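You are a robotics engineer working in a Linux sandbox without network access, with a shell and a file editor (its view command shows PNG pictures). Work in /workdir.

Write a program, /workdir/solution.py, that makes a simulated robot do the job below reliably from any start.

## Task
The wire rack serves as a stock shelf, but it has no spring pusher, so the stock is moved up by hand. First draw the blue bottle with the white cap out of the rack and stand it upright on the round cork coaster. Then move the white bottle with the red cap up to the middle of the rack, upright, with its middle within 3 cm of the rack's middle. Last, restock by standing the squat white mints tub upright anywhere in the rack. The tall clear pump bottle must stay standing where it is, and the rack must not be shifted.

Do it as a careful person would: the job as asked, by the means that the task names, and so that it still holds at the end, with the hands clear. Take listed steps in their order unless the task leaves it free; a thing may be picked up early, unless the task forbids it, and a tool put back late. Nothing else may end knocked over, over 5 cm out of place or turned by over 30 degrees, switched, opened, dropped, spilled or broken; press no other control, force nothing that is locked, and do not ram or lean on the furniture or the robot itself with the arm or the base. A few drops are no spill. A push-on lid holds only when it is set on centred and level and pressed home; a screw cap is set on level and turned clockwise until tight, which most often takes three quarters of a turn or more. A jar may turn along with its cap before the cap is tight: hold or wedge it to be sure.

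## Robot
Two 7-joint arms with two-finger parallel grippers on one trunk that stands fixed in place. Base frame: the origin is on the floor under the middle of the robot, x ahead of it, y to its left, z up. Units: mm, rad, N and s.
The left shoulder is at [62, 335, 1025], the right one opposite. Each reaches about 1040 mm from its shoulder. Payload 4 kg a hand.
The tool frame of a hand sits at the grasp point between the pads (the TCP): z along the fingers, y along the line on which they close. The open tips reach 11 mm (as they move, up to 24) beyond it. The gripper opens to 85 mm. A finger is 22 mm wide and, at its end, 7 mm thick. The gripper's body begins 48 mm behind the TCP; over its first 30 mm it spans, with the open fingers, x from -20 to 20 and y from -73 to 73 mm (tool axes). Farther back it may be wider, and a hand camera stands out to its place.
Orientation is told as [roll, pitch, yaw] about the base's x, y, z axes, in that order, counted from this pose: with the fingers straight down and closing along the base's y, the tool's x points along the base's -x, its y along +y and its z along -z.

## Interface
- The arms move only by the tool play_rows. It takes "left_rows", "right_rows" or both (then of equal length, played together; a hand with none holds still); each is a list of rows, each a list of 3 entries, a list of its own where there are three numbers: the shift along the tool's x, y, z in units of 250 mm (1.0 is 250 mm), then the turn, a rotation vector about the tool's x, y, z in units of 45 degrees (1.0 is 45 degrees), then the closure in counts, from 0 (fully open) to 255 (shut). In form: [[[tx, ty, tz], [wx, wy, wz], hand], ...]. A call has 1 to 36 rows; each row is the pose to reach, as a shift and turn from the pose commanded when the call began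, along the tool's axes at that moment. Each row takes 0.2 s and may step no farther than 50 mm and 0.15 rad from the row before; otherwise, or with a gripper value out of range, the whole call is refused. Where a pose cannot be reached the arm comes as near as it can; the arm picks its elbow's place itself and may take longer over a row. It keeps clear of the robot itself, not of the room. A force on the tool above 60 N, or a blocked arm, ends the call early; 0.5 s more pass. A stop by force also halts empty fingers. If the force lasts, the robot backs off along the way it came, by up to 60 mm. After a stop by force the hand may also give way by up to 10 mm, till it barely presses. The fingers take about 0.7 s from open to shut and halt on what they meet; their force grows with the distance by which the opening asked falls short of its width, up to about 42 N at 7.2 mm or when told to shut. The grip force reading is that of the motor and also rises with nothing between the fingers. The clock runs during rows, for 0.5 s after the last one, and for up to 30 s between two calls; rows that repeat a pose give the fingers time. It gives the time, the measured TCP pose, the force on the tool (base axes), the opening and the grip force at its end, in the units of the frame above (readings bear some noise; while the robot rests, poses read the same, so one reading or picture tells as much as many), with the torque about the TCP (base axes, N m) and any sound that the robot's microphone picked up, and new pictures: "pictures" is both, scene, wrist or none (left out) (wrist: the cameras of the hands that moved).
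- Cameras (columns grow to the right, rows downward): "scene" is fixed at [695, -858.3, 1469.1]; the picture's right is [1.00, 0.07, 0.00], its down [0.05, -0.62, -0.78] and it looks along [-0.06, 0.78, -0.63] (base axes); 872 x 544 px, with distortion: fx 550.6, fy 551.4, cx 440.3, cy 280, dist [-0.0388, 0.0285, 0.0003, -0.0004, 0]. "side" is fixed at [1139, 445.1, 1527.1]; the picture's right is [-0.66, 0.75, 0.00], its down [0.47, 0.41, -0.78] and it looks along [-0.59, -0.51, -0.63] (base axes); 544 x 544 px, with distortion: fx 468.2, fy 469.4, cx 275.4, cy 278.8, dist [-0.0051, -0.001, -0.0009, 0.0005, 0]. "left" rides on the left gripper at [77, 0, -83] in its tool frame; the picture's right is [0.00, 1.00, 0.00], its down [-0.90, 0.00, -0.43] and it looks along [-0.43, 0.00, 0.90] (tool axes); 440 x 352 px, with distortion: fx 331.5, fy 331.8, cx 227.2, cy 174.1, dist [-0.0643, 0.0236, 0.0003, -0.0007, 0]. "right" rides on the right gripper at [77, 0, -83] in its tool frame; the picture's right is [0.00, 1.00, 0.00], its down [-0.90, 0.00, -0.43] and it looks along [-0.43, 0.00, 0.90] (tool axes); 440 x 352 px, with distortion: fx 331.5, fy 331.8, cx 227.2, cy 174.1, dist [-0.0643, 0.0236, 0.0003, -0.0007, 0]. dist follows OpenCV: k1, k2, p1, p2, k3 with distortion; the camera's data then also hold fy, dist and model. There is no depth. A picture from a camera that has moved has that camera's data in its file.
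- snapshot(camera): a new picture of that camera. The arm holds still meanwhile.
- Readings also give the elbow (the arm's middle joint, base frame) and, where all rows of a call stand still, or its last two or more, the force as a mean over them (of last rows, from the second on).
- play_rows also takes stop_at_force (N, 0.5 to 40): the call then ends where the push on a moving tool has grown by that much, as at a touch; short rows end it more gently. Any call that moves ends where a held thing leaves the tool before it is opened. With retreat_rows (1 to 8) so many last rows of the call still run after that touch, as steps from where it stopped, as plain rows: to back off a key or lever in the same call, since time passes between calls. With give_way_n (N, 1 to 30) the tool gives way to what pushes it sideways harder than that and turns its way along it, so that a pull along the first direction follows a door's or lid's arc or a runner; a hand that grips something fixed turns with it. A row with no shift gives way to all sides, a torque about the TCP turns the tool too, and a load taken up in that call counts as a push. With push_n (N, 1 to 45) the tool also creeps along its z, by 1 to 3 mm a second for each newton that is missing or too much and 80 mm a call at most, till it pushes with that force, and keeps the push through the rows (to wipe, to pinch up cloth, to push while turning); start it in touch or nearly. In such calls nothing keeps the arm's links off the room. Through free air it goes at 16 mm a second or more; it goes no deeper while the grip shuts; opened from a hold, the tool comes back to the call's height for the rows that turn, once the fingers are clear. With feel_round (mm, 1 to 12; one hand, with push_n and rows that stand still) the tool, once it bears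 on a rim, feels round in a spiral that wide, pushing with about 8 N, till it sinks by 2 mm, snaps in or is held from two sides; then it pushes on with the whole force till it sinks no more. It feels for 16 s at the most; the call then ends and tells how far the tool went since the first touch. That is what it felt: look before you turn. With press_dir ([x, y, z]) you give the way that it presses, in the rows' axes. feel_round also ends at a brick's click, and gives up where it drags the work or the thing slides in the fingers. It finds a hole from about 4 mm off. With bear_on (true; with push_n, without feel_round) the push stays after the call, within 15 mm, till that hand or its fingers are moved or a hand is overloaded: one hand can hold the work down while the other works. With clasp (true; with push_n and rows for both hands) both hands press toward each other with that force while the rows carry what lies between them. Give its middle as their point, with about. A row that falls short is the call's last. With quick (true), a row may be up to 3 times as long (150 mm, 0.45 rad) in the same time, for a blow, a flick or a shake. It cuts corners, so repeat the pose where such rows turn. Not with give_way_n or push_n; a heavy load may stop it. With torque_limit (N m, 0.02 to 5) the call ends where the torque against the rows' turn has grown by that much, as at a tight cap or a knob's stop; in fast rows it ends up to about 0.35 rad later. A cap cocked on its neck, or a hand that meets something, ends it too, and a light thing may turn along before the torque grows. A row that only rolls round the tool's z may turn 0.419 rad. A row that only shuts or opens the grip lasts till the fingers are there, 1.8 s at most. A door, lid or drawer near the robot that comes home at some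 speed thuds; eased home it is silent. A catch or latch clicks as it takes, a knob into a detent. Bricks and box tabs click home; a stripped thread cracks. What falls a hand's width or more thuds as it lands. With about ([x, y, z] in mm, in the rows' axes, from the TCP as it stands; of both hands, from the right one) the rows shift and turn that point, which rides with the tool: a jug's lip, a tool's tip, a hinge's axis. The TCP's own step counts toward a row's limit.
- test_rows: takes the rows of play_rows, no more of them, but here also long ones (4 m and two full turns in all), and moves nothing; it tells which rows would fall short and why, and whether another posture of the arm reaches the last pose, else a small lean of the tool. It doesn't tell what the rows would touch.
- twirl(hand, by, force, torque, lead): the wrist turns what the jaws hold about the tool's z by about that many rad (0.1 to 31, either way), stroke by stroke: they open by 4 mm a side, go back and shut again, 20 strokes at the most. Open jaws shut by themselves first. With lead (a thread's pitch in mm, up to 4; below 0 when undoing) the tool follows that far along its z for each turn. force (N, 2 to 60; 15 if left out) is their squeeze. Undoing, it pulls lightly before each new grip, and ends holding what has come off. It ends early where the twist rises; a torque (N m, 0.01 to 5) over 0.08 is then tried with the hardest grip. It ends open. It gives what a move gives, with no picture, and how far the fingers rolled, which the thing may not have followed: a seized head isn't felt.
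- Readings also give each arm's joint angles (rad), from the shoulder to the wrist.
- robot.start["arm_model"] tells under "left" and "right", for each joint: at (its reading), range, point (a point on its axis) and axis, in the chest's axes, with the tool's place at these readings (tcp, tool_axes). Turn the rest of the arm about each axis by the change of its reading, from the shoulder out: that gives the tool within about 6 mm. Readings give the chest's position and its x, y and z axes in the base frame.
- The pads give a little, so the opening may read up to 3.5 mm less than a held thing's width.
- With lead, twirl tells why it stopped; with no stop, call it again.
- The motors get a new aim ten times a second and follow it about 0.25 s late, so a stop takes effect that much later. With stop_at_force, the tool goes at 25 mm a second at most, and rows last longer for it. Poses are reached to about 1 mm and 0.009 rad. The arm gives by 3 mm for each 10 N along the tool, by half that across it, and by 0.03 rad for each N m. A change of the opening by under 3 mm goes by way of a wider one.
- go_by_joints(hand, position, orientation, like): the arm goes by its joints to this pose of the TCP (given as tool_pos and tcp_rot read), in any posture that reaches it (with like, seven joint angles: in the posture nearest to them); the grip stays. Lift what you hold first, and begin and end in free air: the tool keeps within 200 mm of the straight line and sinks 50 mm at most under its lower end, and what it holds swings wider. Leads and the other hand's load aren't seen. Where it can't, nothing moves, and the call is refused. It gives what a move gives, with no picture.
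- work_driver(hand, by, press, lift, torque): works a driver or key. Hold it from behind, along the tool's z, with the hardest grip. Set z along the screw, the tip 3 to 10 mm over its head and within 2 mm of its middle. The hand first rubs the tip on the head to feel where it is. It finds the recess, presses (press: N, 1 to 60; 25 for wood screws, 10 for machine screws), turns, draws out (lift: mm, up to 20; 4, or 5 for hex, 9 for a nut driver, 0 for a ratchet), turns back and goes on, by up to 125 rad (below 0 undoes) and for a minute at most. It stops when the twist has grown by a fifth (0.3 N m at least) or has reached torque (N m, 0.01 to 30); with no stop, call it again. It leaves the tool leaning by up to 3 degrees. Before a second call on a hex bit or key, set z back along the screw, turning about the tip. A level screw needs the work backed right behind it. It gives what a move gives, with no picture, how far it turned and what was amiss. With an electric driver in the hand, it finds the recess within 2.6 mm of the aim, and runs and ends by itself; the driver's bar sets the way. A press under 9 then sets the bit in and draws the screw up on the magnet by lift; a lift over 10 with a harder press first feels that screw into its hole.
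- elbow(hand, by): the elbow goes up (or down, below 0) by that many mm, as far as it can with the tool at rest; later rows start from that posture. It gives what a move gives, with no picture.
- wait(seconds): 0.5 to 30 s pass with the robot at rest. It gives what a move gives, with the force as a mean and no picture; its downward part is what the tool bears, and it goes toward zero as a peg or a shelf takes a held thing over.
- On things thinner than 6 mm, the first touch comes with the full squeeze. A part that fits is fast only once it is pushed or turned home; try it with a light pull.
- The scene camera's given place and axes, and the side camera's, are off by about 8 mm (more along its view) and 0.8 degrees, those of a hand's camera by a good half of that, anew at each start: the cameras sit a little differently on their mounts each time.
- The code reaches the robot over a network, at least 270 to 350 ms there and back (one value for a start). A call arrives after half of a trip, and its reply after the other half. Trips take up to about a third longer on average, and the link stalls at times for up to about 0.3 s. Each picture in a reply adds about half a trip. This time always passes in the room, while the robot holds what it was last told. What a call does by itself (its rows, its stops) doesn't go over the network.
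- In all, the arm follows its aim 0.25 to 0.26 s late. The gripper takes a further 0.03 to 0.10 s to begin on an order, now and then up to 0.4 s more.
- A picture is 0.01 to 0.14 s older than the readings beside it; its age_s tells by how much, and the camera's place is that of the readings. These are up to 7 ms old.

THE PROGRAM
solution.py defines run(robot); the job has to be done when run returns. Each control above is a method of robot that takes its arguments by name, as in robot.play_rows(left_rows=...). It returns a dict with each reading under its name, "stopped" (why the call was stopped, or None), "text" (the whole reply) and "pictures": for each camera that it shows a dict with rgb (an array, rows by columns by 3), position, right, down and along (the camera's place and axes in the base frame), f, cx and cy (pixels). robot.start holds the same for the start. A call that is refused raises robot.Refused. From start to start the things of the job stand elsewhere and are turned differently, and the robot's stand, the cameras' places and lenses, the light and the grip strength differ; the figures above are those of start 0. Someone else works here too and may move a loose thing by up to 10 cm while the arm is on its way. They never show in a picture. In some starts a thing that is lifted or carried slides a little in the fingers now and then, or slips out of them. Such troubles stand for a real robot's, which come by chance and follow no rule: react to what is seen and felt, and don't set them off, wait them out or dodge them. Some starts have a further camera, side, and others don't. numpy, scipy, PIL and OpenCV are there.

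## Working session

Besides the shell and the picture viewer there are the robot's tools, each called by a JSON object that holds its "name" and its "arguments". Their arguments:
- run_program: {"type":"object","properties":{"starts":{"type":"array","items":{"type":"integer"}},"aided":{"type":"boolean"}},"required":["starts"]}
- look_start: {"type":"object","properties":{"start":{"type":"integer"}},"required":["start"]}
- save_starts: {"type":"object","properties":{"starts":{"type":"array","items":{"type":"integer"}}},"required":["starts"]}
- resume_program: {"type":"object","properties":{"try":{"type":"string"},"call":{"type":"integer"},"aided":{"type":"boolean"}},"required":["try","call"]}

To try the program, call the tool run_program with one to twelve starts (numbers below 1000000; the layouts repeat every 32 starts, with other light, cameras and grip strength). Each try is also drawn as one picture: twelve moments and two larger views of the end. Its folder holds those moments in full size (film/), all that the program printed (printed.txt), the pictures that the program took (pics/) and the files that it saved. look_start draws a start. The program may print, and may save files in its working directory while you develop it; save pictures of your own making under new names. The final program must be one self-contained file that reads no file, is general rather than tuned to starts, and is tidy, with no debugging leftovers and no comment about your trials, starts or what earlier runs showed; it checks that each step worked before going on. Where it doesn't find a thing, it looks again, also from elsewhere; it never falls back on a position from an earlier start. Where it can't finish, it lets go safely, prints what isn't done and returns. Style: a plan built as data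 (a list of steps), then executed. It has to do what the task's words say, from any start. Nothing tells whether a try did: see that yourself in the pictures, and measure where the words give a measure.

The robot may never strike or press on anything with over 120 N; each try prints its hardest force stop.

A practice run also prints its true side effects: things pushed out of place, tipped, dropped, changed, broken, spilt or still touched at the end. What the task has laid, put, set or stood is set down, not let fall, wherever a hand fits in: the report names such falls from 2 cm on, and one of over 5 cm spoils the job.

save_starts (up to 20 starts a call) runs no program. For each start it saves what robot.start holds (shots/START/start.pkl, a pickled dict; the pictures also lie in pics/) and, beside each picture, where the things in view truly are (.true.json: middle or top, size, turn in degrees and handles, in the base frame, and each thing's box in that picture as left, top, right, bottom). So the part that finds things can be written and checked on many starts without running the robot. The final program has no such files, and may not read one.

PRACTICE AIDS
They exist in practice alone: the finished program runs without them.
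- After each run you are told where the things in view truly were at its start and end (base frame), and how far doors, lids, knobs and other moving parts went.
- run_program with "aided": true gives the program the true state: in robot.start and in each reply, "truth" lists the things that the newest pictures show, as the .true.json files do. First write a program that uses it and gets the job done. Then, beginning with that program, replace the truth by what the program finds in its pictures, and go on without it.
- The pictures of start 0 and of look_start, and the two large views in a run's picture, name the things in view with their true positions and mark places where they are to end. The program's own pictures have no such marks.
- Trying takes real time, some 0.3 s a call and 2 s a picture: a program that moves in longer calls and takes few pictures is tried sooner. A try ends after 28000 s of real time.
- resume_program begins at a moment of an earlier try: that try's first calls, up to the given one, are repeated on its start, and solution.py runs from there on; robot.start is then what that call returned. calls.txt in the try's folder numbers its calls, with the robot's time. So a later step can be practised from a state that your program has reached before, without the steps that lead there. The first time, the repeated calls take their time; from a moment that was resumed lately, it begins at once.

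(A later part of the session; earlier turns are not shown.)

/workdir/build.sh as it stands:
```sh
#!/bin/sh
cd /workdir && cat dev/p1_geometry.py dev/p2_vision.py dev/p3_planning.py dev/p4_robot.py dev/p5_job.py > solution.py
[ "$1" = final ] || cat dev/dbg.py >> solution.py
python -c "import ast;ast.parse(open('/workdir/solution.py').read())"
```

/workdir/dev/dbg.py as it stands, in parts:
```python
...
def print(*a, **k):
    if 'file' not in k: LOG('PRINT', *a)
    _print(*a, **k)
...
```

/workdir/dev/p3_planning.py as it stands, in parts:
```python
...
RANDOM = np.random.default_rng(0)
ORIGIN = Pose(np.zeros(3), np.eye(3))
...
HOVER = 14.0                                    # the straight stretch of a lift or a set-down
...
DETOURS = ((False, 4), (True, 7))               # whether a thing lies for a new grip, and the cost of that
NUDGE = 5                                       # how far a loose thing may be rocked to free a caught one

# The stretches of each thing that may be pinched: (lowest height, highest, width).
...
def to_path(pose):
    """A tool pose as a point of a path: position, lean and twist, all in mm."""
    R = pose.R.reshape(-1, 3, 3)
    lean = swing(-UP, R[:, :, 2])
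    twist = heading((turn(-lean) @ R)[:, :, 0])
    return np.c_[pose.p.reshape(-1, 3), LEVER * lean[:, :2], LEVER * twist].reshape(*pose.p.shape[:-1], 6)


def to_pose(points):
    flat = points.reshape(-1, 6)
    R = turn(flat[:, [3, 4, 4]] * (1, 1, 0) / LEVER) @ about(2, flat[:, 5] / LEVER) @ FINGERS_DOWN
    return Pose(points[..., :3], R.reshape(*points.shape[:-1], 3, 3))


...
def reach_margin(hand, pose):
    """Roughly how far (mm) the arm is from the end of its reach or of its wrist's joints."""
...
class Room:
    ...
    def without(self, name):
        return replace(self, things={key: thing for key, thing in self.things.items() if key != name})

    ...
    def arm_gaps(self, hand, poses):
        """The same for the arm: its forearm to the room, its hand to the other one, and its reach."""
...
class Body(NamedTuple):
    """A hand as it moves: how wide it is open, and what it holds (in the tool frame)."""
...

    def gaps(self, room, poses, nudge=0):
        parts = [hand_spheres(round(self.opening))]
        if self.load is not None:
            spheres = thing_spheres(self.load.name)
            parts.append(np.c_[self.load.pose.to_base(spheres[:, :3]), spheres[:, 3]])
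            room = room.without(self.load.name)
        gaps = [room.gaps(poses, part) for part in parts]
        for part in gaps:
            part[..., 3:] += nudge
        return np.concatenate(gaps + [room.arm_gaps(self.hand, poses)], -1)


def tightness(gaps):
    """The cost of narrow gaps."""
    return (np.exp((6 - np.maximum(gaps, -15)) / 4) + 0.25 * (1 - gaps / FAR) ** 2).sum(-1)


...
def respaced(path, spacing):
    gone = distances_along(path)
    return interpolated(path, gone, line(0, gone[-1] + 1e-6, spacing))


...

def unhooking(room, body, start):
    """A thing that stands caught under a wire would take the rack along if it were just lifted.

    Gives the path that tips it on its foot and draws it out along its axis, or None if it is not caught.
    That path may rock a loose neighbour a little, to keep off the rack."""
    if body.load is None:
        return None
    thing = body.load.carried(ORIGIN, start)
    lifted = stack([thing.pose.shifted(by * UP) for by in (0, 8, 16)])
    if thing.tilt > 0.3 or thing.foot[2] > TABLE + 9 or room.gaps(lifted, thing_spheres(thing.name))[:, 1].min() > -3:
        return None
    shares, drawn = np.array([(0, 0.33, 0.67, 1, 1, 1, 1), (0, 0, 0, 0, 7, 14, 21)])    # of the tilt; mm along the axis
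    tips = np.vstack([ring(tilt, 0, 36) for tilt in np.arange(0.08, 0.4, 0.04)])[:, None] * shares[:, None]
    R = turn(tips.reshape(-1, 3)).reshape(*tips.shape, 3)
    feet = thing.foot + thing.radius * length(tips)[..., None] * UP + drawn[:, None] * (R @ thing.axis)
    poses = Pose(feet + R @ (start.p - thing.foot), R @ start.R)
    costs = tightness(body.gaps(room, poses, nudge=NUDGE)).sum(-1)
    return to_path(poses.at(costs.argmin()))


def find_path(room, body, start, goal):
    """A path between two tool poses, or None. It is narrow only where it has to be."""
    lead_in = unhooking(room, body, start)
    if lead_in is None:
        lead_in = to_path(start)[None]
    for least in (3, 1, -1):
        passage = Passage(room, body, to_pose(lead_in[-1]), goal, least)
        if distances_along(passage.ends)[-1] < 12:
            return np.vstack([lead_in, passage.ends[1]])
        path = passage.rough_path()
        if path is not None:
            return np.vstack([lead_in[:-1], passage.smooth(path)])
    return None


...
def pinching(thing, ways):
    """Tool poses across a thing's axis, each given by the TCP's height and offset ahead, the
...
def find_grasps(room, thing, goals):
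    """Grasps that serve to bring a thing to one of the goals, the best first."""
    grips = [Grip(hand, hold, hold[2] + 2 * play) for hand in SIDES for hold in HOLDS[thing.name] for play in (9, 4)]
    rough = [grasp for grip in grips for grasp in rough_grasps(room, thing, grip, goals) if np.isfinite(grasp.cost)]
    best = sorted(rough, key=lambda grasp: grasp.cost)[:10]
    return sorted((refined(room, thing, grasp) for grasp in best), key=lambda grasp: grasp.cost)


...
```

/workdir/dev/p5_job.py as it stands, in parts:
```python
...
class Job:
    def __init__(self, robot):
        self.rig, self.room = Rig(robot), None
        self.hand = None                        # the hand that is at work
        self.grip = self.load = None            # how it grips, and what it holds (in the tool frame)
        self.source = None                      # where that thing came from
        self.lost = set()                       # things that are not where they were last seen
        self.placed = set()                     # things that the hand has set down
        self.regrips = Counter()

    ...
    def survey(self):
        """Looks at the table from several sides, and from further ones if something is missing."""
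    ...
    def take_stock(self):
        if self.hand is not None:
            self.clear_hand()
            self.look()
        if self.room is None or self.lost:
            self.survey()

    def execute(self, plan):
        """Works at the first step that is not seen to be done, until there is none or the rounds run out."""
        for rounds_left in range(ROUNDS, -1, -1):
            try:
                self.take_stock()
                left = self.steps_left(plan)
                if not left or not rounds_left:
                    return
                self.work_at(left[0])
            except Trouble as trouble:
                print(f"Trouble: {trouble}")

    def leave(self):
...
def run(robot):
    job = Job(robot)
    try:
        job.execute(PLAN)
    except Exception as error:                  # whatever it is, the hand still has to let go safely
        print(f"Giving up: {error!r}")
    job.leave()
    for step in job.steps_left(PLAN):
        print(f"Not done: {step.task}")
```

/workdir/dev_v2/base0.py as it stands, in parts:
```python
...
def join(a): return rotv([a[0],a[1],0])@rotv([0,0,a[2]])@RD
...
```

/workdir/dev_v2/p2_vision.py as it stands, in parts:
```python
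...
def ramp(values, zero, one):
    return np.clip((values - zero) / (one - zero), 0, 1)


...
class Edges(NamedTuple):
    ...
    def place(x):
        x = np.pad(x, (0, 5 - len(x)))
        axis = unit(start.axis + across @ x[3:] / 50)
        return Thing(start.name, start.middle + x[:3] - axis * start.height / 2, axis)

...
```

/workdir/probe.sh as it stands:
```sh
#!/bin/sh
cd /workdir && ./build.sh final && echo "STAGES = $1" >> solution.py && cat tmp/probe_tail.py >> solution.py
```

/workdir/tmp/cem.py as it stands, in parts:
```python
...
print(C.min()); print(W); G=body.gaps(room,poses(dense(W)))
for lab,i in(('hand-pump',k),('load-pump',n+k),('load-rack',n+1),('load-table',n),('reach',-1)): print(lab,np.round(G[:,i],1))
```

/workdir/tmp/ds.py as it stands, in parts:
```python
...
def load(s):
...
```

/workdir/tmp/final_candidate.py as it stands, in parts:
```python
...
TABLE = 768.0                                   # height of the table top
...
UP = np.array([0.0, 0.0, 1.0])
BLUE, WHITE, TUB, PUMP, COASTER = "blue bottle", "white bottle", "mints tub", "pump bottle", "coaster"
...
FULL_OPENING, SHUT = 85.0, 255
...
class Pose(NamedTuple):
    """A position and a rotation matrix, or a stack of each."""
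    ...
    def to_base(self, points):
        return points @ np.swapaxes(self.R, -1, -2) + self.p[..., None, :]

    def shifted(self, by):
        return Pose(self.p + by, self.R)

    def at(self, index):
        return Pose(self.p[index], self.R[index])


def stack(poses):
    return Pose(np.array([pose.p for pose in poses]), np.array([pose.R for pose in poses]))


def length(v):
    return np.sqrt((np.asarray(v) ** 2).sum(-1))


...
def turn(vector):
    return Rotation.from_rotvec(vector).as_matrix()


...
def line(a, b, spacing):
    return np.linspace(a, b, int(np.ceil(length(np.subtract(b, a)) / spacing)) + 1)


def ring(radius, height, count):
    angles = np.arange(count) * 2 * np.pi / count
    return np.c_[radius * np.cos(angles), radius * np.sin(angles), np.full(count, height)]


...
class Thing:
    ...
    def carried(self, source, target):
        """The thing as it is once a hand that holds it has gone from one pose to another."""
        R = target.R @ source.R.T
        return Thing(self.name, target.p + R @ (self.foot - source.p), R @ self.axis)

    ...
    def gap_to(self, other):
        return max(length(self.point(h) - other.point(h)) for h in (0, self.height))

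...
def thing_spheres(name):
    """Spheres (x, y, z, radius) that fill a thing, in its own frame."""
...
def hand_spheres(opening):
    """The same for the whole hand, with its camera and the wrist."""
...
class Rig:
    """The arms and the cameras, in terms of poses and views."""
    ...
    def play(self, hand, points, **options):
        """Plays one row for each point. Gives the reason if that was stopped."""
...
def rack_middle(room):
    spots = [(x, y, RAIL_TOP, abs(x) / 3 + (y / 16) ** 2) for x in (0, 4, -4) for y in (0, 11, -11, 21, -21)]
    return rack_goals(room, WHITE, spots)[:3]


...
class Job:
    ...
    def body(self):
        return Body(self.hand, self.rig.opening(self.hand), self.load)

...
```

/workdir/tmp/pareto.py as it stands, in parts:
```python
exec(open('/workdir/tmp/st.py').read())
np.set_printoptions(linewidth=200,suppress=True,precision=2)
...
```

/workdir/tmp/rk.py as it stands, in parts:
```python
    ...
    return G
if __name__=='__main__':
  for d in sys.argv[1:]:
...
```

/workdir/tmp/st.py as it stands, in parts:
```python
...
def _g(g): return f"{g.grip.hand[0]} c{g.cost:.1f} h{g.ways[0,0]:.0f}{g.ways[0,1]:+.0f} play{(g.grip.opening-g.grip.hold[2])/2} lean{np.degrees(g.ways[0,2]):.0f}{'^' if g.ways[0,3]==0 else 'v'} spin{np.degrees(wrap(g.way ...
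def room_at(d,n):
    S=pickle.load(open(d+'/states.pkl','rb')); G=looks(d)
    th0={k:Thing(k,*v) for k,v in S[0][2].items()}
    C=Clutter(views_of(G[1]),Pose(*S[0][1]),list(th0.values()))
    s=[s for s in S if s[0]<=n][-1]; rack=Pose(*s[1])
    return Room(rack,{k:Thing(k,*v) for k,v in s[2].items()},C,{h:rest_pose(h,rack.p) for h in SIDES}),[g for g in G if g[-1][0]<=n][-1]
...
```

```bash
cd /workdir; cat > tmp/probe_tail.py <<'E'

def run(robot):
    robot.start = {**robot.start, 'pictures': robot.start.get('pictures') or {}}
    rig = Rig(robot); rig.closures['right'] = SHUT
    start = rig.aims['right']; foot = np.array([945.5, -291.5, 768.5])
    def pose(tx, ty, tw, fx, fy, lift):
        R = turn(np.array([-ty, tx, tw]) / 100); f = foot + (0.26 * np.hypot(tx, ty) + lift) * UP + (fx, fy, 0)
        return to_path(Pose(f + R @ (start.p - foot), R @ start.R))
    last = to_path(start)
    for stage in STAGES:
        goal = pose(*stage); pts = line(last, goal, 4)[1:]; last = goal
        stop = rig.play('right', pts, stop_at_force=5); F = rig.readings['right_ft_force']
        tr = {t['name']: t for t in robot.snapshot(camera='scene').get('truth') or [] if 'centre' in t}
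        p, r = tr.get('hand gel bottle', {}), tr.get('wire rack', {})
        print(stage, 'F', F, 'pump', p.get('centre'), p.get('tilt'), 'rack', r.get('centre'), r.get('tilt'), (stop or '')[:20])
E
./probe.sh "[(0,0,0,0,0,0.1),(0,0,0,0,0,3),(0,0,0,0,0,6),(0,-4,0,-1,-1,6),(-.5,-8,-1,-1.5,-3,6),(-1,-12,-2,-2,-4,5.5),(-1.5,-14,-1,-3.5,-3.6,5.4),(-2.7,-16,-3,-5,-5,8),(-4.3,-17.5,-3.5,-7,-8,16),(-6,-19,-4,-9,-11,25)]"
```

```text
(no output)
```

{"name": "resume_program", "arguments": {"try": "023_start908145", "call": 63, "aided": true}}

```text
start 908145: the program ran to its end; ended at 205 s after 20 calls; force stops 0; side effects: lens cleaner/cap is still touched; picture: runs/027_start908145/film.png
truly, at the start (base frame, mm): hand lotion bottle middle [752.0, -263.0, 825.0], turned -90.0 degrees; coaster top [781.0, 173.0, 774.0], turned 94.0 degrees; lens cleaner bottle middle [940.0, -291.0, 827.0], turned -91.0 degrees; wire rack top [817.0, -205.0, 778.0], turned -90.0 degrees; mints tub middle [770.0, -498.0, 794.0], turned -90.0 degrees; hand gel bottle middle [876.0, -283.0, 848.0], turned -96.0 degrees; hand lotion cap middle [752.0, -263.0, 892.0], turned -90.0 degrees
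truly, at the end (base frame, mm): hand lotion bottle middle [780.0, 171.0, 831.0], turned -91.0 degrees; coaster top [781.0, 173.0, 774.0], turned 95.0 degrees; lens cleaner bottle middle [929.0, -312.0, 856.0], turned -94.0 degrees; wire rack top [819.0, -205.0, 778.0], turned -89.0 degrees; mints tub middle [770.0, -498.0, 794.0], turned -90.0 degrees; hand gel bottle middle [876.0, -282.0, 848.0], turned -95.0 degrees; lens cleaner cap middle [919.0, -324.0, 921.0], turned -94.0 degrees; gel pump collar middle [876.0, -282.0, 860.0], turned -95.0 degrees; gel pump middle [877.0, -274.0, 961.0], slid to -0.0 (shut 0.0, open 14.0); wire rack middle [819.0, -205.0, 823.0], turned -91.0 degrees; mints cap middle [770.0, -498.0, 820.0], turned -90.0 degrees
truly, parts that move: gel pump slides from 0 (shut) to 14 (open) mm: -0 at the start, -0 to -0 on the way, -0 at the end
(0, 0, 0, 0, 0, 0.1) F [-0.1, -1.7, 3.6] pump [876.0, -282.0, 848.0] 1 rack [817.0, -205.0, 823.0] 0 
(0, 0, 0, 0, 0, 3) F [-1.2, -0.4, 1.4] pump [876.0, -282.0, 848.0] 0 rack [817.0, -205.0, 823.0] 0 
(0, 0, 0, 0, 0, 6) F [-0.9, 0.2, -1.5] pump [876.0, -282.0, 848.0] 0 rack [817.0, -205.0, 823.0] 0 
(0, -4, 0, -1, -1, 6) F [-0.8, 0.0, -0.2] pump [876.0, -282.0, 848.0] 0 rack [819.0, -205.0, 823.0] 0 
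(-0.5, -8, -1, -1.5, -3, 6) F [-0.3, -0.6, 0.3] pump [876.0, -282.0, 848.0] 0 rack [819.0, -205.0, 823.0] 0 
(-1, -12, -2, -2, -4, 5.5) F [0.8, 0.8, -0.2] pump [876.0, -282.0, 848.0] 0 rack [819.0, -205.0, 823.0] 0 
(-1.5, -14, -1, -3.5, -3.6, 5.4) F [-0.1, 0.9, -0.4] pump [876.0, -282.0, 848.0] 0 rack [819.0, -205.0, 823.0] 0 
(-2.7, -16, -3, -5, -5, 8) F [-1.0, 1.1, -0.5] pump [876.0, -282.0, 848.0] 0 rack [819.0, -205.0, 823.0] 0 
(-4.3, -17.5, -3.5, -7, -8, 16) F [-0.1, -0.4, 0.0] pump [876.0, -282.0, 848.0] 0 rack [819.0, -205.0, 823.0] 0 
(-6, -19, -4, -9, -11, 25) F [0.1, 0.5, -0.4] pump [876.0, -282.0, 848.0] 0 rack [819.0, -205.0, 823.0] 0
```

```bash
cd /workdir; cp -r dev dev_v3; python - <<'E'
p='dev/p3_planning.py'; s=open(p).read()
a=s.index("    def gaps(self, room, poses, nudge=0):"); b=s.index("def tightness(gaps):")
s=s[:a]+'''    def gaps(self, room, poses, nudge=0):
        """All gaps of the hand, its load and the arm. Those from the load to other things count wider by the nudge."""
        room = room if self.load is None else room.without(self.load.name)
        gaps = [room.gaps(poses, hand_spheres(round(self.opening)))]
        if self.load is not None:
            spheres = thing_spheres(self.load.name)
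            gaps.append(room.gaps(poses, np.c_[self.load.pose.to_base(spheres[:, :3]), spheres[:, 3]]))
            gaps[-1][..., 3:] += nudge
        return np.concatenate(gaps + [room.arm_gaps(self.hand, poses)], -1)


'''+s[b:]
a=s.index("def unhooking("); b=s.index("def find_path(")
s=s[:a]+'''def is_caught(room, thing):
    """Whether a thing stands under a wire, so that it would take the rack along if it were just lifted."""
    lifted = stack([thing.pose.shifted(by * UP) for by in (0, 8, 16)])
    standing = thing.tilt < 0.3 and thing.foot[2] < TABLE + 9
    return standing and room.gaps(lifted, thing_spheres(thing.name))[:, 1].min() < -3


def unhooking(room, body, start):
    """The path that frees a caught load: up a little, tipped away from the wire, then drawn out.

    Its stages are given as the shift of the load's foot and the turn about that, in mm at its top."""
    thing = body.load.carried(ORIGIN, start)

    def poses(stages):
        turns = stages[..., 3:] / thing.height
        R = turn(turns.reshape(-1, 3)).reshape(*turns.shape, 3)
        feet = thing.foot + stages[..., :3] + thing.radius * length(turns[..., :2])[..., None] * UP
        return Pose(feet + R @ (start.p - thing.foot), R @ start.R)

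    def best(options):
        steps = length(np.diff(options, axis=1))
        costs = tightness(body.gaps(room, poses(options), nudge=NUDGE))
        return options[((costs[:, 1:] + costs[:, :-1]) * (steps + steps ** 2 / 8)).sum(-1).argmin()]

    shares = np.linspace(0, 1, 12)[:, None]
    tips = np.vstack([ring(by, 0, 24) for by in (16, 24, 32, 40)])[:, None] * ramp(shares, 0, 0.6)
    lifts = (SLACK + DRAWN * ramp(shares, 0.6, 1)) * (UP + np.cross(tips, UP) * ramp(shares, 0.6, 1) / thing.height)
    stages = best(np.concatenate([lifts, tips], -1))
    for scale in np.geomspace(6, 1, 60):
        bumps = np.exp(-((shares - RANDOM.uniform(size=(30, 1, 1))) / 0.25) ** 2) * ramp(shares, 0, 0.2)
        changes = bumps * RANDOM.normal(size=(30, 1, 6)) * scale * np.linspace(0, 1, 30)[:, None, None]
        changes[:, -1, 2] = 0
        stages = best(stages + changes)
    return np.vstack([to_path(start), to_path(poses(stages))])


'''+s[b:]
s=s.replace('''    lead_in = unhooking(room, body, start)
    if lead_in is None:
        lead_in = to_path(start)[None]
''','''    caught = body.load is not None and is_caught(room, body.load.carried(ORIGIN, start))
    lead_in = unhooking(room, body, start) if caught else to_path(start)[None]
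''')
s=s.replace('''NUDGE = 5                                       # how far a loose thing may be rocked to free a caught one
''','''SLACK, DRAWN = 6, 19                            # a caught thing is lifted so far before it is tipped, and after
NUDGE = 4                                       # how far it may rock a loose neighbour meanwhile
''')
open(p,'w').write(s)
E
grep -n "def ramp" -A4 dev/p2_vision.py; cat tmp/ov.py | head -20
cat > tmp/jam.py <<'E'
exec(open('/workdir/tmp/st.py').read())
np.set_printoptions(linewidth=200,suppress=True,precision=1)
def profile(room,body,path,step=5):
    pts=respaced(path,step); P=to_pose(pts); r=room.without(body.load.name); names=list(r.things)
    h=r.gaps(P,hand_spheres(round(body.opening))); sp=thing_spheres(body.load.name)
    l=r.gaps(P,np.c_[body.load.pose.to_base(sp[:,:3]),sp[:,3]]); k=3+names.index(PUMP)
    n=32; f=lambda v:' '.join(f'{int(round(x)):3d}' for x in v[:n])
    T=[body.load.carried(ORIGIN,P.at(i)) for i in range(min(n,len(pts)))]
    print('  hand-pump',f(h[:,k])); print('  load-pump',f(l[:,k])); print('  load-rack',f(l[:,1])); print('  hand-rack',f(h[:,1])); print('  reach    ',f(reach_margin(body.hand,P)))
    print('  foot z   ',f([t.foot[2]-TABLE for t in T])); print('  tip x    ',f([100*t.axis[0] for t in T])); print('  tip y    ',f([100*t.axis[1] for t in T]))
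if __name__=='__main__':
  for d in _a:
    room,_=room_at('runs/'+d,53); th=room.things[WHITE]
    g=find_grasps(room,th,rack_middle(room))[0]; pick,place=pinching(th,g.ways[0]),pinching(g.goal.thing,g.ways[1]); body=Body(g.grip.hand,g.grip.hold[2],th.carried(pick,ORIGIN))
    t=time.time(); p=find_path(room,body,pick,place.shifted(HOVER*UP)); print(d,_g(g),round(time.time()-t),'s')
    profile(room,body,p)
E
nproc; for d in 018_start337 018_start384 018_start320 018_start331 018_start346; do python tmp/jam.py $d > tmp/jam_$d.txt 2>&1 & done; wait; cat tmp/jam_*.txt
```

```text
5:def ramp(values, zero, one):
6-    return np.clip((values - zero) / (one - zero), 0, 1)
7-
8-
9-class View:
import sys; sys.argv0=list(sys.argv); _a=sys.argv[1:]; sys.argv=sys.argv[:1]
exec(open('/workdir/tmp/rk.py').read().split("if __name__")[0])
def overlay(V, things, centre, out, size=150, zoom=330):
    tiles=[]
    for v in V:
        img=np.ascontiguousarray(v.picture['rgb'][...,::-1]) if False else np.ascontiguousarray(v.picture['rgb'])
        c,dep=v.project(centre[None]); r=size/2*v.picture['f']/max(dep[0],60); s=zoom/(2*r)
        M=np.array([[s,0,zoom/2-s*c[0,0]],[0,s,zoom/2-s*c[0,1]]])
        t=cv2.warpAffine(img,M,(zoom,zoom),flags=cv2.INTER_CUBIC)[...,::-1].copy()
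        for th,col in things:
            for colour,outline in SHAPES[th.name]:
                pts,_=silhouette(v,th.pose,outline)
                if len(pts)==0: continue
                px,seen=v.sees(th.pose.to_base(pts),[th])
                for p,sn in zip(px,seen): cv2.circle(t,tuple(np.round(p*s+M[:,2]).astype(int).tolist()),2 if sn else 1,col,-1)
        cv2.putText(t,v.camera,(4,14),0,0.5,(255,255,255),1); tiles.append(t)
    return np.hstack(tiles)
2
018_start320 r c7.8 h148+2 play9.0 lean21^ spin[ -6.8 -38.1] goal[ 766.7 -156.2  778. ] 63 s
  hand-pump   2   5   5   4   4   3   5   6   7   7   9  10  12  12  13  13  14  15  17  19  21  23  26  28  28  30  31  33  35  38  41  45
  load-pump   2   2   1   0  -2  -2  -2  -2  -3  -2  -2   0   1   2   4   6   6   7   8   7   7   6   7   7   7   8   8   8   9  11  14  16
  load-rack   0   0   0  -1  -2  -1  -1  -1  -1  -1   0   0   1   1   4   5   5   5   5   5   5   5   5   5   5   5   6   6   6   6   8  10
  hand-rack  18  23  25  28  31  34  38  42  46  49  49  50  49  48  47  57  60  60  60  60  60  60  60  60  60  60  60  60  60  60  60  60
  reach       7   6   8  10  14  17  18  18  20  20  18  15  14  13  12  12  12  13  14  15  15  16  17  18  20  23  24  25  26  27  26  28
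  foot z      0   5   7   9  11  13  17  21  25  27  28  30  31  33  35  38  42  46  51  55  59  63  67  72  76  80  85  89  94  98 103 107
  tip x      -6  -6  -6  -6  -7  -7  -7  -7  -7  -7  -6  -6  -5  -4  -4  -4  -4  -5  -5  -6  -6  -6  -7  -8  -8  -9 -10 -11 -11 -12 -13 -14
  tip y       1   1   0  -1  -2  -4  -5  -5  -6  -7  -5  -4  -3  -2  -1   0   0   0   1   1   2   2   2   3   3   3   4   4   3   3   3   4
018_start331 r c7.0 h148-3 play9.0 lean20^ spin[-14.  -27.5] goal[ 767.5 -205.2  778. ] 35 s
  hand-pump   3   6   5   5   4   4   4   5   7   8   9  11  12  14  15  17  20  22  25  28  31  34  36  38  40  41  43  45  47  50  53  57
  load-pump   8   8   6   4   3   2   2   1   1   1   2   3   4   6   6   8   8   9   9   9  10  10  10  11  12  12  13  14  14  16  18  20
  load-rack   1   0   0  -1   0   1   2   2   2   2   3   4   5   4   5   7   9   9   9   9   9   8   8   8   8   8   8   9   9  10  12  14
  hand-rack  20  24  27  31  34  37  40  44  48  51  51  51  49  48  54  56  60  60  60  60  60  60  60  60  60  60  60  60  60  60  60  60
  reach       9   8  11  15  19  21  22  23  24  25  25  25  25  25  26  26  27  27  27  28  31  33  35  38  40  42  44  45  45  45  45  46
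  foot z      0   5   8  10  12  15  17  21  24  28  30  32  35  38  41  45  49  53  57  61  65  69  73  77  81  86  91  95 100 105 110 115
  tip x      -6  -6  -7  -7  -8  -8  -8  -8  -8  -8  -8  -8  -8  -7  -7  -7  -7  -8  -8  -9 -10 -10 -11 -12 -13 -14 -15 -16 -17 -17 -18 -19
  tip y       1   1   0  -2  -3  -4  -5  -6  -7  -8  -8  -8  -8  -7  -7  -7  -7  -7  -8  -8  -9  -9  -9  -9  -9  -8  -8  -8  -7  -7  -7  -6
018_start337 r c21.9 h144+6 play9.0 lean28^ spin[-8.4 -8.1] goal[ 816.7 -214.8  778. ] 65 s
Traceback (most recent call last):
  File "/workdir/tmp/jam.py", line 16, in <module>
    profile(room,body,p)
    ~~~~~~~^^^^^^^^^^^^^
  File "/workdir/tmp/jam.py", line 4, in profile
    pts=respaced(path,step); P=to_pose(pts); r=room.without(body.load.name); names=list(r.things)
  File "<string>", line 856, in respaced
  File "<string>", line 848, in distances_along
ValueError: diff requires input that is at least one dimensional
018_start346 r c5.9 h146-0 play9.0 lean20^ spin[  4.  -13.8] goal[ 766.7 -191.2  778. ] 54 s
  hand-pump   4   6   5   5   4   5   5   6   7   6   7   8   8   9  11  13  15  18  21  24  28  29  31  32  33  35  37  40  44  47  51  54
  load-pump   8   8   6   6   4   2   2   2   2   1   2   3   4   6   7   8   8   8   8   8   8   8   8   9  10  11  12  14  17  20  22  23
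  load-rack   1  -1  -1  -1  -1   0   2   1   2   3   3   4   3   4   6   7   8   8   9   8   8   9   9   9   9   8   8   9  10  12  14  16
  hand-rack  19  24  26  28  31  34  38  42  46  49  47  46  44  56  57  59  60  60  60  60  60  60  60  60  60  60  60  60  60  60  60  60
  reach       8   7  10  12  16  19  21  22  24  26  23  21  19  18  17  17  20  24  27  30  32  33  34  34  35  36  38  39  40  40  41  43
  foot z      1   6   8   9  11  14  16  19  23  28  31  33  36  39  42  46  50  54  58  63  67  72  76  81  86  91  95 100 105 109 114 119
  tip x      -6  -6  -7  -7  -7  -8  -8  -8  -8  -9  -8  -7  -7  -6  -6  -6  -7  -7  -8 -10 -10 -11 -11 -12 -12 -13 -14 -15 -16 -17 -18 -19
  tip y       1   1   0  -2  -3  -4  -5  -6  -7  -8  -8  -7  -7  -7  -6  -6  -5  -5  -5  -5  -5  -5  -5  -4  -4  -3  -3  -2  -2  -2  -1  -1
018_start384 r c7.8 h148+2 play9.0 lean21^ spin[  0.2 -40.3] goal[ 767.1 -144.1  778. ] 53 s
Traceback (most recent call last):
  File "/workdir/tmp/jam.py", line 16, in <module>
    profile(room,body,p)
    ~~~~~~~^^^^^^^^^^^^^
  File "/workdir/tmp/jam.py", line 4, in profile
    pts=respaced(path,step); P=to_pose(pts); r=room.without(body.load.name); names=list(r.things)
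  File "<string>", line 856, in respaced
  File "<string>", line 848, in distances_along
ValueError: diff requires input that is at least one dimensional
```

```bash
cd /workdir; python - <<'E'
p='dev/p3_planning.py'; s=open(p).read()
s=s.replace('''        return options[((costs[:, 1:] + costs[:, :-1]) * (steps + steps ** 2 / 8)).sum(-1).argmin()]
''','''        on_the_way = ((costs[:, 1:] + costs[:, :-1]) * (steps + steps ** 2 / 8)).sum(-1)
        return options[(on_the_way + 200 * costs[:, -1]).argmin()]
''')
s=s.replace("SLACK, DRAWN = 6, 19 ","SLACK, DRAWN = 6, 30 ")
open(p,'w').write(s)
E
sed -i 's/    profile(room,body,p)$/    print("PATH NONE") if p is None else None; profile(room,body,unhooking(room,body,pick) if p is None else p)/' tmp/jam.py
cat > tmp/jams.sh <<'E'
cd /workdir; export OMP_NUM_THREADS=1 OPENBLAS_NUM_THREADS=1
python tmp/jam.py 018_start337 018_start320 > tmp/jam_a.txt 2>&1 &
python tmp/jam.py 018_start384 018_start331 018_start346 > tmp/jam_b.txt 2>&1 & wait; grep -v hand-rack tmp/jam_a.txt tmp/jam_b.txt -h
E
rm tmp/jam_0*; sh tmp/jams.sh
```

```text
018_start337 r c21.9 h144+6 play9.0 lean28^ spin[-8.4 -8.1] goal[ 816.7 -214.8  778. ] 20 s
  hand-pump  -4  -3  -2  -1  -1   0   1   1   2   5   7  10  11  12  13  14  15  15  15  16  18  20  23  27  32  36  41  45  49  52  54  57
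  load-pump   2   2   2   1   1   0   0   0   0   0   0   0   0  -1  -1  -1  -1  -1   0   0   1   2   3   4   5   6   6   6   6   8   8  10
  load-rack   1  -1  -1  -1  -1  -2  -2  -1   0   0   1   2   2   3   3   3   3   2   2   2   2   2   3   4   5   6   6   6   7   7   7   8
  reach       1   0   2   3   3   4   6  10  14  17  18  19  18  19  20  23  27  33  36  36  37  37  37  37  37  36  34  33  32  31  31  32
  foot z      1   6   8   9  10  11  13  14  15  17  19  22  26  29  32  35  39  41  44  47  49  53  56  60  64  69  74  78  83  88  93  97
  tip x      -7  -7  -7  -8  -7  -7  -7  -8  -9  -9  -9  -9  -9 -10 -10 -11 -12 -13 -14 -14 -14 -14 -14 -14 -14 -14 -14 -14 -14 -14 -15 -15
  tip y       0   0  -1  -3  -4  -6  -7  -8 -10 -11 -13 -14 -16 -17 -19 -20 -22 -22 -22 -21 -20 -19 -18 -18 -19 -19 -20 -20 -20 -20 -20 -20
018_start320 r c7.9 h148+1 play9.0 lean21^ spin[ -2.6 -24.4] goal[ 767.  -145.2  778. ] 22 s
  hand-pump   2   4   4   4   4   5   5   6   6   7   9   9  10  12  12  13  14  16  18  21  24  27  32  36  38  40  42  44  45  48  51  54
  load-pump   2   2   1   1   1   0   0  -2  -2  -2  -2  -1   0   0  -1  -1  -1   0   2   4   4   5   6   6   8   8  10  10  12  12  14  15
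  load-rack   0   0  -1   0  -1  -1  -1   0   1   1   2   2   2   2   2   2   3   2   3   3   3   5   5   5   5   5   5   5   5   6   8   9
  reach       8   6   8   8   8   9  12  15  19  22  24  23  23  23  24  26  30  30  29  29  29  29  29  30  30  31  31  32  32  32  33  34
  foot z      0   5   7   8   9  10  12  14  16  18  21  24  27  30  34  37  41  43  46  50  53  58  62  67  72  77  81  86  91  96 100 105
  tip x      -6  -6  -6  -6  -5  -5  -5  -5  -6  -6  -7  -7  -7  -6  -7  -7  -8  -8  -8  -8  -8  -8  -9  -9 -10 -10 -11 -11 -12 -12 -13 -14
  tip y       1   1   0  -2  -3  -4  -6  -7  -8 -10 -11 -12 -13 -14 -15 -17 -18 -17 -16 -15 -14 -14 -13 -13 -13 -13 -12 -12 -12 -12 -12 -12
018_start384 r c7.8 h148+2 play9.0 lean21^ spin[  0.2 -40.3] goal[ 767.1 -144.1  778. ] 21 s
  hand-pump   2   4   4   4   4   5   5   6   6   7   8   8   9  11  13  12  12  13  14  16  19  22  26  31  35  37  40  42  44  46  49  53
  load-pump   1   1   1   2   2   1   0   0  -1  -2  -1  -1  -1  -1  -1  -1  -1   0   1   2   3   4   6   8   8   8   8   8   8  10  12  15
  load-rack   1   0   0  -1  -1  -1  -2  -1   0   1   1   1   2   2   2   2   3   2   2   3   3   4   5   5   5   5   5   6   6   6   6   7
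  reach       9   7   8   8   8  11  14  18  20  22  24  25  25  24  25  30  34  35  35  34  34  34  33  32  31  31  30  29  28  28  29  28
  foot z      0   5   7   7   8  10  12  14  16  18  20  22  25  29  32  36  39  42  44  47  50  54  58  63  68  73  77  82  87  92  96 101
  tip x      -5  -5  -5  -5  -5  -5  -5  -6  -6  -6  -7  -7  -7  -6  -7  -8  -9  -9  -9  -9  -9  -9  -9  -9 -10 -10 -10 -10 -10 -11 -11 -12
  tip y       2   2   0  -1  -3  -4  -5  -7  -8  -9 -11 -13 -14 -15 -17 -17 -17 -16 -14 -13 -12 -12 -11 -11 -11 -11 -11 -12 -12 -12 -12 -12
018_start331 r c7.1 h148-4 play9.0 lean20^ spin[-14.4 -40. ] goal[ 767.5 -205.2  778. ] 11 s
  hand-pump   3   5   5   6   6   6   6   6   7   8  10  11  13  15  17  18  20  21  22  24  26  29  32  35  37  40  41  42  44  44  46  49
  load-pump   8   8   6   6   4   4   2   2   2   2   2   2   2   3   3   3   3   3   3   4   5   6   8   8   8   9  10  10  11  12  13  14
  load-rack   1   0   0   0  -1   0   2   3   4   4   5   5   6   6   6   6   7   7   7   6   6   7   8   8   8   8   8   8   8   8   8   9
  reach       8   7  10  12  12  14  16  19  22  25  29  32  34  35  35  36  38  41  46  46  45  45  45  46  46  47  48  49  49  50  50  51
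  foot z      0   5   7   9  11  12  14  17  18  20  21  23  25  28  32  34  37  40  43  45  48  52  56  61  65  70  74  79  84  88  93  98
  tip x      -6  -6  -7  -7  -6  -6  -6  -7  -7  -8  -9  -9 -10 -10 -10 -11 -11 -12 -13 -13 -13 -13 -13 -13 -14 -14 -15 -15 -16 -16 -17 -18
  tip y       1   1  -1  -2  -4  -5  -6  -7  -9 -10 -12 -14 -15 -17 -18 -20 -21 -22 -23 -22 -21 -20 -19 -18 -17 -17 -16 -15 -15 -14 -13 -13
018_start346 r c6.4 h146-0 play9.0 lean20^ spin[  4.1 -18.7] goal[ 766.4 -202.2  778. ] 11 s
  hand-pump   4   6   5   5   6   7   8   8   6   5   6   6   8  10  12  14  16  17  16  19  22  27  31  35  39  43  45  46  47  49  51  53
  load-pump   8   8   6   5   4   3   2   2   3   4   4   4   4   4   4   4   4   5   6   6   7   8   8   9  10  10  11  12  12  13  14  16
  load-rack   1  -1  -1  -1  -1   0   2   3   3   4   4   5   5   6   6   7   8   9   8   8   7   7   7   7   7   7   7   7   8   8   9   9
  reach       9   8  10  11  11  13  15  16  17  18  19  20  21  21  22  25  29  34  41  42  40  38  36  34  32  31  30  30  30  31  32  34
  foot z      1   6   8   9  11  13  15  17  19  20  22  24  26  29  32  34  37  40  41  45  50  55  59  64  69  74  79  83  88  93  97 102
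  tip x      -6  -6  -6  -6  -6  -6  -6  -6  -6  -6  -6  -6  -6  -6  -6  -7  -8  -9 -11 -11 -11 -11 -11 -11 -11 -11 -11 -11 -12 -12 -13 -14
  tip y       1   1   0  -2  -3  -4  -5  -6  -8  -9 -11 -12 -13 -15 -16 -17 -17 -17 -17 -17 -17 -17 -17 -17 -17 -17 -17 -17 -17 -16 -16 -15
```

```bash
cd /workdir; python - <<'E'
p='dev/p5_job.py'; s=open(p).read()
s=s.replace('''        self.rig, self.room = Rig(robot), None
''','''        self.rig = Rig(robot)
        self.room = self.at_first = None        # the table as it is seen now, and as it was found
''')
s=s.replace('''            self.survey()

    def execute''','''            self.survey()
        self.at_first = self.at_first or self.room

    def upsets(self):
        """What was to stay as it was found, and is not seen to have."""
        if self.at_first is None:
            return
        if length(self.room.rack.p - self.at_first.rack.p) > 15:
            yield "the rack has shifted"
        pump = self.at_first.things.get(PUMP)
        if pump is not None and (PUMP in self.lost or self.room.things[PUMP].gap_to(pump) > 40):
            yield f"the {PUMP} is not as it was"

    def execute''')
s=s.replace('''        print(f"Not done: {step.task}")
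''','''        print(f"Not done: {step.task}")
    for upset in job.upsets():
        print(f"Not kept: {upset}")
''')
open(p,'w').write(s)
E
grep -n "def track_things" -A48 dev/p2_vision.py; ./build.sh
```

```text
402:def track_things(views, things, held=None, nearby=False):
403-    """Checks on the things that are not held, and searches for those that have moved or are missing.
404-
405-    Gives the things, and the names of those that are not found."""
406-    things, doubtful = dict(things), set()
407-    for name in (name for name in things if name != held):
408-        thing, others = things[name], others_than(things, name)
409-        fit, share = locate(views, thing, others)
410-        stayed, stayed_share = fit_thing(views, thing, others, (4, 3), freedoms=2)
411-        if share is not None and (stayed_share or 0) > AS_GOOD * share:
412-            fit, share = replace(thing, foot=stayed.foot), max(share, stayed_share)
413-        unseen = share is not None and share < STILL_THERE * LEAST_SHARE[name]
414-        if unseen or fit.gap_to(thing) > 9:
415-            doubtful.add(name)
416-        if not unseen and fit.gap_to(thing) > 3:
417-            things[name] = fit
418-    known = {name: thing for name, thing in things.items() if name not in doubtful}
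419-    found = search_things(views, known, things, nearby)
420-    return {**things, **found}, SHAPES.keys() - found.keys()
421-
422-
423-class Clutter:
424-    """The table's extent, and whatever else is on it: columns behind which no view shows bare wood."""
425-    CELL = 10
426-
427-    def __init__(self, views, rack, things):
428-        points = grid(*(np.arange(*span, self.CELL) for span in (*AREA, (TABLE + 2, TABLE + 260))))
429-        self.corner, floor = points[0, 0, 0], points[:, :, 0]
430-        bare, in_sight = np.zeros(points.shape[:3], bool), np.zeros(floor.shape[:2], bool)
431-        for view in views:
432-            pixels, seen = view.sees(points)
433-            bare |= seen & (sample(view.colours["wood"], pixels) > 0.6)
434-            in_sight |= view.sees(floor, things)[1]
435-        patches = ndimage.label(ndimage.binary_opening(bare[:, :, 0], iterations=2))[0]
436-        cells = np.argwhere(patches == np.bincount(patches[patches > 0], minlength=1).argmax())
437-        top = cv2.fillConvexPoly(np.zeros(patches.shape, np.uint8), cv2.convexHull(cells[:, ::-1].astype(np.int32)), 1)
438-        self.from_edge = ndimage.distance_transform_edt(top) * self.CELL
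439-        covered = in_sight & ~bare[:, :, 0] & (self.from_edge > 25)
440-        covered &= (np.abs((floor - rack.p) @ rack.R)[..., :2] > np.add(RACK_HALF, 20)).any(-1)
441-        for thing in things:
442-            covered &= thing.distance(floor + 20 * UP) > 25
443-        columns = np.logical_and.accumulate(~bare, axis=2) & ndimage.binary_opening(covered, np.ones((2, 2)))[..., None]
444-        self.field = ndimage.distance_transform_edt(~columns) * self.CELL - 8 if columns.any() else 999.0 + columns
445-
446-    def distance(self, points):
447-        return lookup(self.field, (points - self.corner) / self.CELL)
448-
449-    def inside_edge(self, point):
450-        return lookup(self.from_edge, (point[None, :2] - self.corner[:2]) / self.CELL)[0]
```

{"name": "run_program", "arguments": {"starts": [497,529,561,512,523,538], "aided": true}}

```text
start 497: the program ran to its end; ended at 333 s after 124 calls; force stops 0; side effects: none; picture: runs/028_start497/film.png
truly, at the start (base frame, mm): hand lotion bottle middle [752.0, -263.0, 825.0], turned -90.0 degrees; coaster top [781.0, 173.0, 774.0], turned 94.0 degrees; lens cleaner bottle middle [940.0, -291.0, 827.0], turned -91.0 degrees; wire rack top [817.0, -204.0, 778.0], turned -90.0 degrees; mints tub middle [770.0, -498.0, 794.0], turned -90.0 degrees; hand gel bottle middle [876.0, -282.0, 848.0], turned -96.0 degrees; hand lotion cap middle [752.0, -263.0, 892.0], turned -90.0 degrees
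truly, at the end (base frame, mm): hand lotion bottle middle [779.0, 174.0, 831.0], turned -90.0 degrees; coaster top [781.0, 173.0, 774.0], turned 95.0 degrees; lens cleaner bottle middle [819.0, -206.0, 836.0], turned -88.0 degrees; wire rack top [819.0, -206.0, 778.0], turned -90.0 degrees; mints tub middle [820.0, -109.0, 804.0], turned -83.0 degrees; hand gel bottle middle [876.0, -283.0, 848.0], turned -96.0 degrees; gel pump middle [877.0, -275.0, 961.0], slid to -0.0 (shut 0.0, open 14.0); hand lotion cap middle [779.0, 174.0, 898.0], turned -90.0 degrees
truly, parts that move: gel pump slides from 0 (shut) to 14 (open) mm: -0 at the start, -0 to -0 on the way, -0 at the end

start 529: the program ran to its end; ended at 534 s after 201 calls; force stops 0; side effects: none; picture: runs/028_start529/film.png
truly, at the start (base frame, mm): hand lotion bottle middle [752.0, -263.0, 825.0], turned -90.0 degrees; coaster top [781.0, 173.0, 774.0], turned 94.0 degrees; lens cleaner bottle middle [940.0, -291.0, 827.0], turned -91.0 degrees; wire rack top [817.0, -205.0, 778.0], turned -90.0 degrees; mints tub middle [770.0, -498.0, 794.0], turned -90.0 degrees; hand gel bottle middle [876.0, -283.0, 848.0], turned -96.0 degrees; hand lotion cap middle [752.0, -263.0, 892.0], turned -90.0 degrees
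truly, at the end (base frame, mm): hand lotion bottle middle [781.0, 174.0, 831.0], turned -90.0 degrees; coaster top [781.0, 173.0, 774.0], turned 95.0 degrees; lens cleaner bottle middle [819.0, -208.0, 836.0], turned -88.0 degrees; wire rack top [819.0, -209.0, 778.0], turned -91.0 degrees; mints tub middle [824.0, -113.0, 804.0], turned -90.0 degrees; hand gel bottle middle [875.0, -283.0, 848.0], turned -96.0 degrees; gel pump middle [876.0, -276.0, 961.0], slid to -0.0 (shut 0.0, open 14.0); hand lotion cap middle [781.0, 174.0, 898.0], turned -90.0 degrees; gel pump collar middle [875.0, -283.0, 860.0], turned -96.0 degrees
truly, parts that move: gel pump slides from 0 (shut) to 14 (open) mm: -0 at the start, -0 to -0 on the way, -0 at the end; latch of network plug A turns from 0 (shut) to 4 (open) degrees: -0 at the start, -0 to -0 on the way, -0 at the end
Trouble: stopped in row 14 (right hand): the force on the tool changed by as much as was asked; the commanded pose now lies on the row's line, as far along as the tool got
Trouble: stopped in row 14 (right hand): the force on the tool changed by as much as was asked; the commanded pose now lies on the row's line, as far along as the tool got
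Trouble: there is no free way

start 561: the program ran to its end; ended at 348 s after 124 calls; force stops 0; side effects: none; picture: runs/028_start561/film.png
truly, at the start (base frame, mm): hand lotion bottle middle [752.0, -263.0, 825.0], turned -90.0 degrees; coaster top [781.0, 173.0, 774.0], turned 94.0 degrees; lens cleaner bottle middle [940.0, -291.0, 827.0], turned -91.0 degrees; wire rack top [817.0, -205.0, 778.0], turned -90.0 degrees; mints tub middle [770.0, -498.0, 794.0], turned -90.0 degrees; hand gel bottle middle [876.0, -283.0, 848.0], turned -96.0 degrees; hand lotion cap middle [752.0, -263.0, 892.0], turned -90.0 degrees
truly, at the end (base frame, mm): hand lotion bottle middle [781.0, 173.0, 831.0], turned -91.0 degrees; coaster top [781.0, 173.0, 774.0], turned 94.0 degrees; lens cleaner bottle middle [819.0, -205.0, 836.0], turned -111.0 degrees; wire rack top [819.0, -206.0, 778.0], turned -90.0 degrees; mints tub middle [821.0, -110.0, 804.0], turned -82.0 degrees; hand gel bottle middle [876.0, -283.0, 848.0], turned -96.0 degrees; gel pump middle [877.0, -275.0, 961.0], slid to -0.0 (shut 0.0, open 14.0)
truly, parts that move: gel pump slides from 0 (shut) to 14 (open) mm: -0 at the start, -0 to -0 on the way, -0 at the end

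start 512: the program ran to its end; ended at 340 s after 124 calls; force stops 0; side effects: none; picture: runs/028_start512/film.png
truly, at the start (base frame, mm): hand lotion bottle middle [702.0, -214.0, 825.0], turned -90.0 degrees; coaster top [633.0, 227.0, 774.0], turned 82.0 degrees; lens cleaner bottle middle [890.0, -242.0, 827.0], turned -91.0 degrees; wire rack top [767.0, -156.0, 778.0], turned -90.0 degrees; mints tub middle [720.0, -449.0, 794.0], turned -90.0 degrees; hand gel bottle middle [827.0, -233.0, 848.0], turned -92.0 degrees; hand lotion cap middle [702.0, -214.0, 892.0], turned -90.0 degrees; mints cap middle [720.0, -449.0, 820.0], turned -90.0 degrees; gel pump middle [827.0, -226.0, 961.0], slid to -0.0 (shut 0.0, open 14.0); gel pump collar middle [827.0, -233.0, 860.0], turned -92.0 degrees
truly, at the end (base frame, mm): hand lotion bottle middle [632.0, 227.0, 831.0], turned -91.0 degrees; coaster top [633.0, 227.0, 774.0], turned 82.0 degrees; lens cleaner bottle middle [767.0, -154.0, 836.0], turned -130.0 degrees; wire rack top [767.0, -156.0, 778.0], turned -90.0 degrees; mints tub middle [769.0, -60.0, 804.0], turned -91.0 degrees; hand gel bottle middle [826.0, -233.0, 848.0], turned -92.0 degrees; hand lotion cap middle [632.0, 227.0, 898.0], turned -91.0 degrees; gel pump middle [826.0, -225.0, 961.0], slid to -0.0 (shut 0.0, open 14.0); gel pump collar middle [826.0, -233.0, 860.0], turned -92.0 degrees
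truly, parts that move: gel pump slides from 0 (shut) to 14 (open) mm: -0 at the start, -0 to -0 on the way, -0 at the end

start 523: the program ran to its end; ended at 352 s after 124 calls; force stops 0; side effects: none; picture: runs/028_start523/film.png
truly, at the start (base frame, mm): hand lotion bottle middle [702.0, -263.0, 825.0], turned -90.0 degrees; coaster top [821.0, 212.0, 774.0], turned 27.0 degrees; lens cleaner bottle middle [890.0, -291.0, 827.0], turned -91.0 degrees; wire rack top [767.0, -204.0, 778.0], turned -90.0 degrees; mints tub middle [720.0, -498.0, 794.0], turned -90.0 degrees; hand gel bottle middle [822.0, -276.0, 848.0], turned -107.0 degrees; hand lotion cap middle [702.0, -263.0, 892.0], turned -90.0 degrees; mints cap middle [720.0, -498.0, 820.0], turned -90.0 degrees; gel pump middle [824.0, -268.0, 961.0], slid to -0.0 (shut 0.0, open 14.0); gel pump collar middle [822.0, -276.0, 860.0], turned -107.0 degrees
truly, at the end (base frame, mm): hand lotion bottle middle [820.0, 210.0, 831.0], turned -91.0 degrees; coaster top [821.0, 212.0, 774.0], turned 27.0 degrees; lens cleaner bottle middle [768.0, -204.0, 836.0], turned -106.0 degrees; wire rack top [767.0, -204.0, 778.0], turned -90.0 degrees; mints tub middle [769.0, -108.0, 804.0], turned -90.0 degrees; hand gel bottle middle [822.0, -276.0, 848.0], turned -107.0 degrees; gel pump middle [824.0, -268.0, 961.0], slid to -0.0 (shut 0.0, open 14.0); gel pump collar middle [822.0, -276.0, 860.0], turned -107.0 degrees; lens cleaner cap middle [768.0, -203.0, 902.0], turned -106.0 degrees
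truly, parts that move: gel pump slides from 0 (shut) to 14 (open) mm: -0 at the start, -0 to -0 on the way, -0 at the end; latch of network plug A turns from 0 (shut) to 4 (open) degrees: -0 at the start, -0 to -0 on the way, -0 at the end

start 538: the program ran to its end; ended at 348 s after 124 calls; force stops 0; side effects: none; picture: runs/028_start538/film.png
truly, at the start (base frame, mm): hand lotion bottle middle [702.0, -270.0, 825.0], turned -90.0 degrees; coaster top [641.0, 296.0, 774.0], turned -65.0 degrees; lens cleaner bottle middle [890.0, -278.0, 827.0], turned -91.0 degrees; wire rack top [767.0, -192.0, 778.0], turned -90.0 degrees; mints tub middle [720.0, -485.0, 794.0], turned -90.0 degrees; hand gel bottle middle [822.0, -263.0, 848.0], turned -107.0 degrees; coaster middle [641.0, 296.0, 771.0], turned -65.0 degrees
truly, at the end (base frame, mm): hand lotion bottle middle [640.0, 296.0, 831.0], turned -90.0 degrees; coaster top [641.0, 296.0, 774.0], turned -65.0 degrees; lens cleaner bottle middle [767.0, -193.0, 836.0], turned -116.0 degrees; wire rack top [768.0, -192.0, 778.0], turned -90.0 degrees; mints tub middle [770.0, -95.0, 804.0], turned -90.0 degrees; hand gel bottle middle [822.0, -263.0, 848.0], turned -107.0 degrees; hand lotion cap middle [640.0, 296.0, 898.0], turned -90.0 degrees; gel pump middle [824.0, -255.0, 961.0], slid to -0.0 (shut 0.0, open 14.0); gel pump collar middle [822.0, -263.0, 860.0], turned -107.0 degrees; lens cleaner cap middle [767.0, -193.0, 902.0], turned -116.0 degrees; coaster middle [641.0, 296.0, 771.0], turned -65.0 degrees
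truly, parts that move: gel pump slides from 0 (shut) to 14 (open) mm: -0 at the start, -0 to -0 on the way, -0 at the end
```

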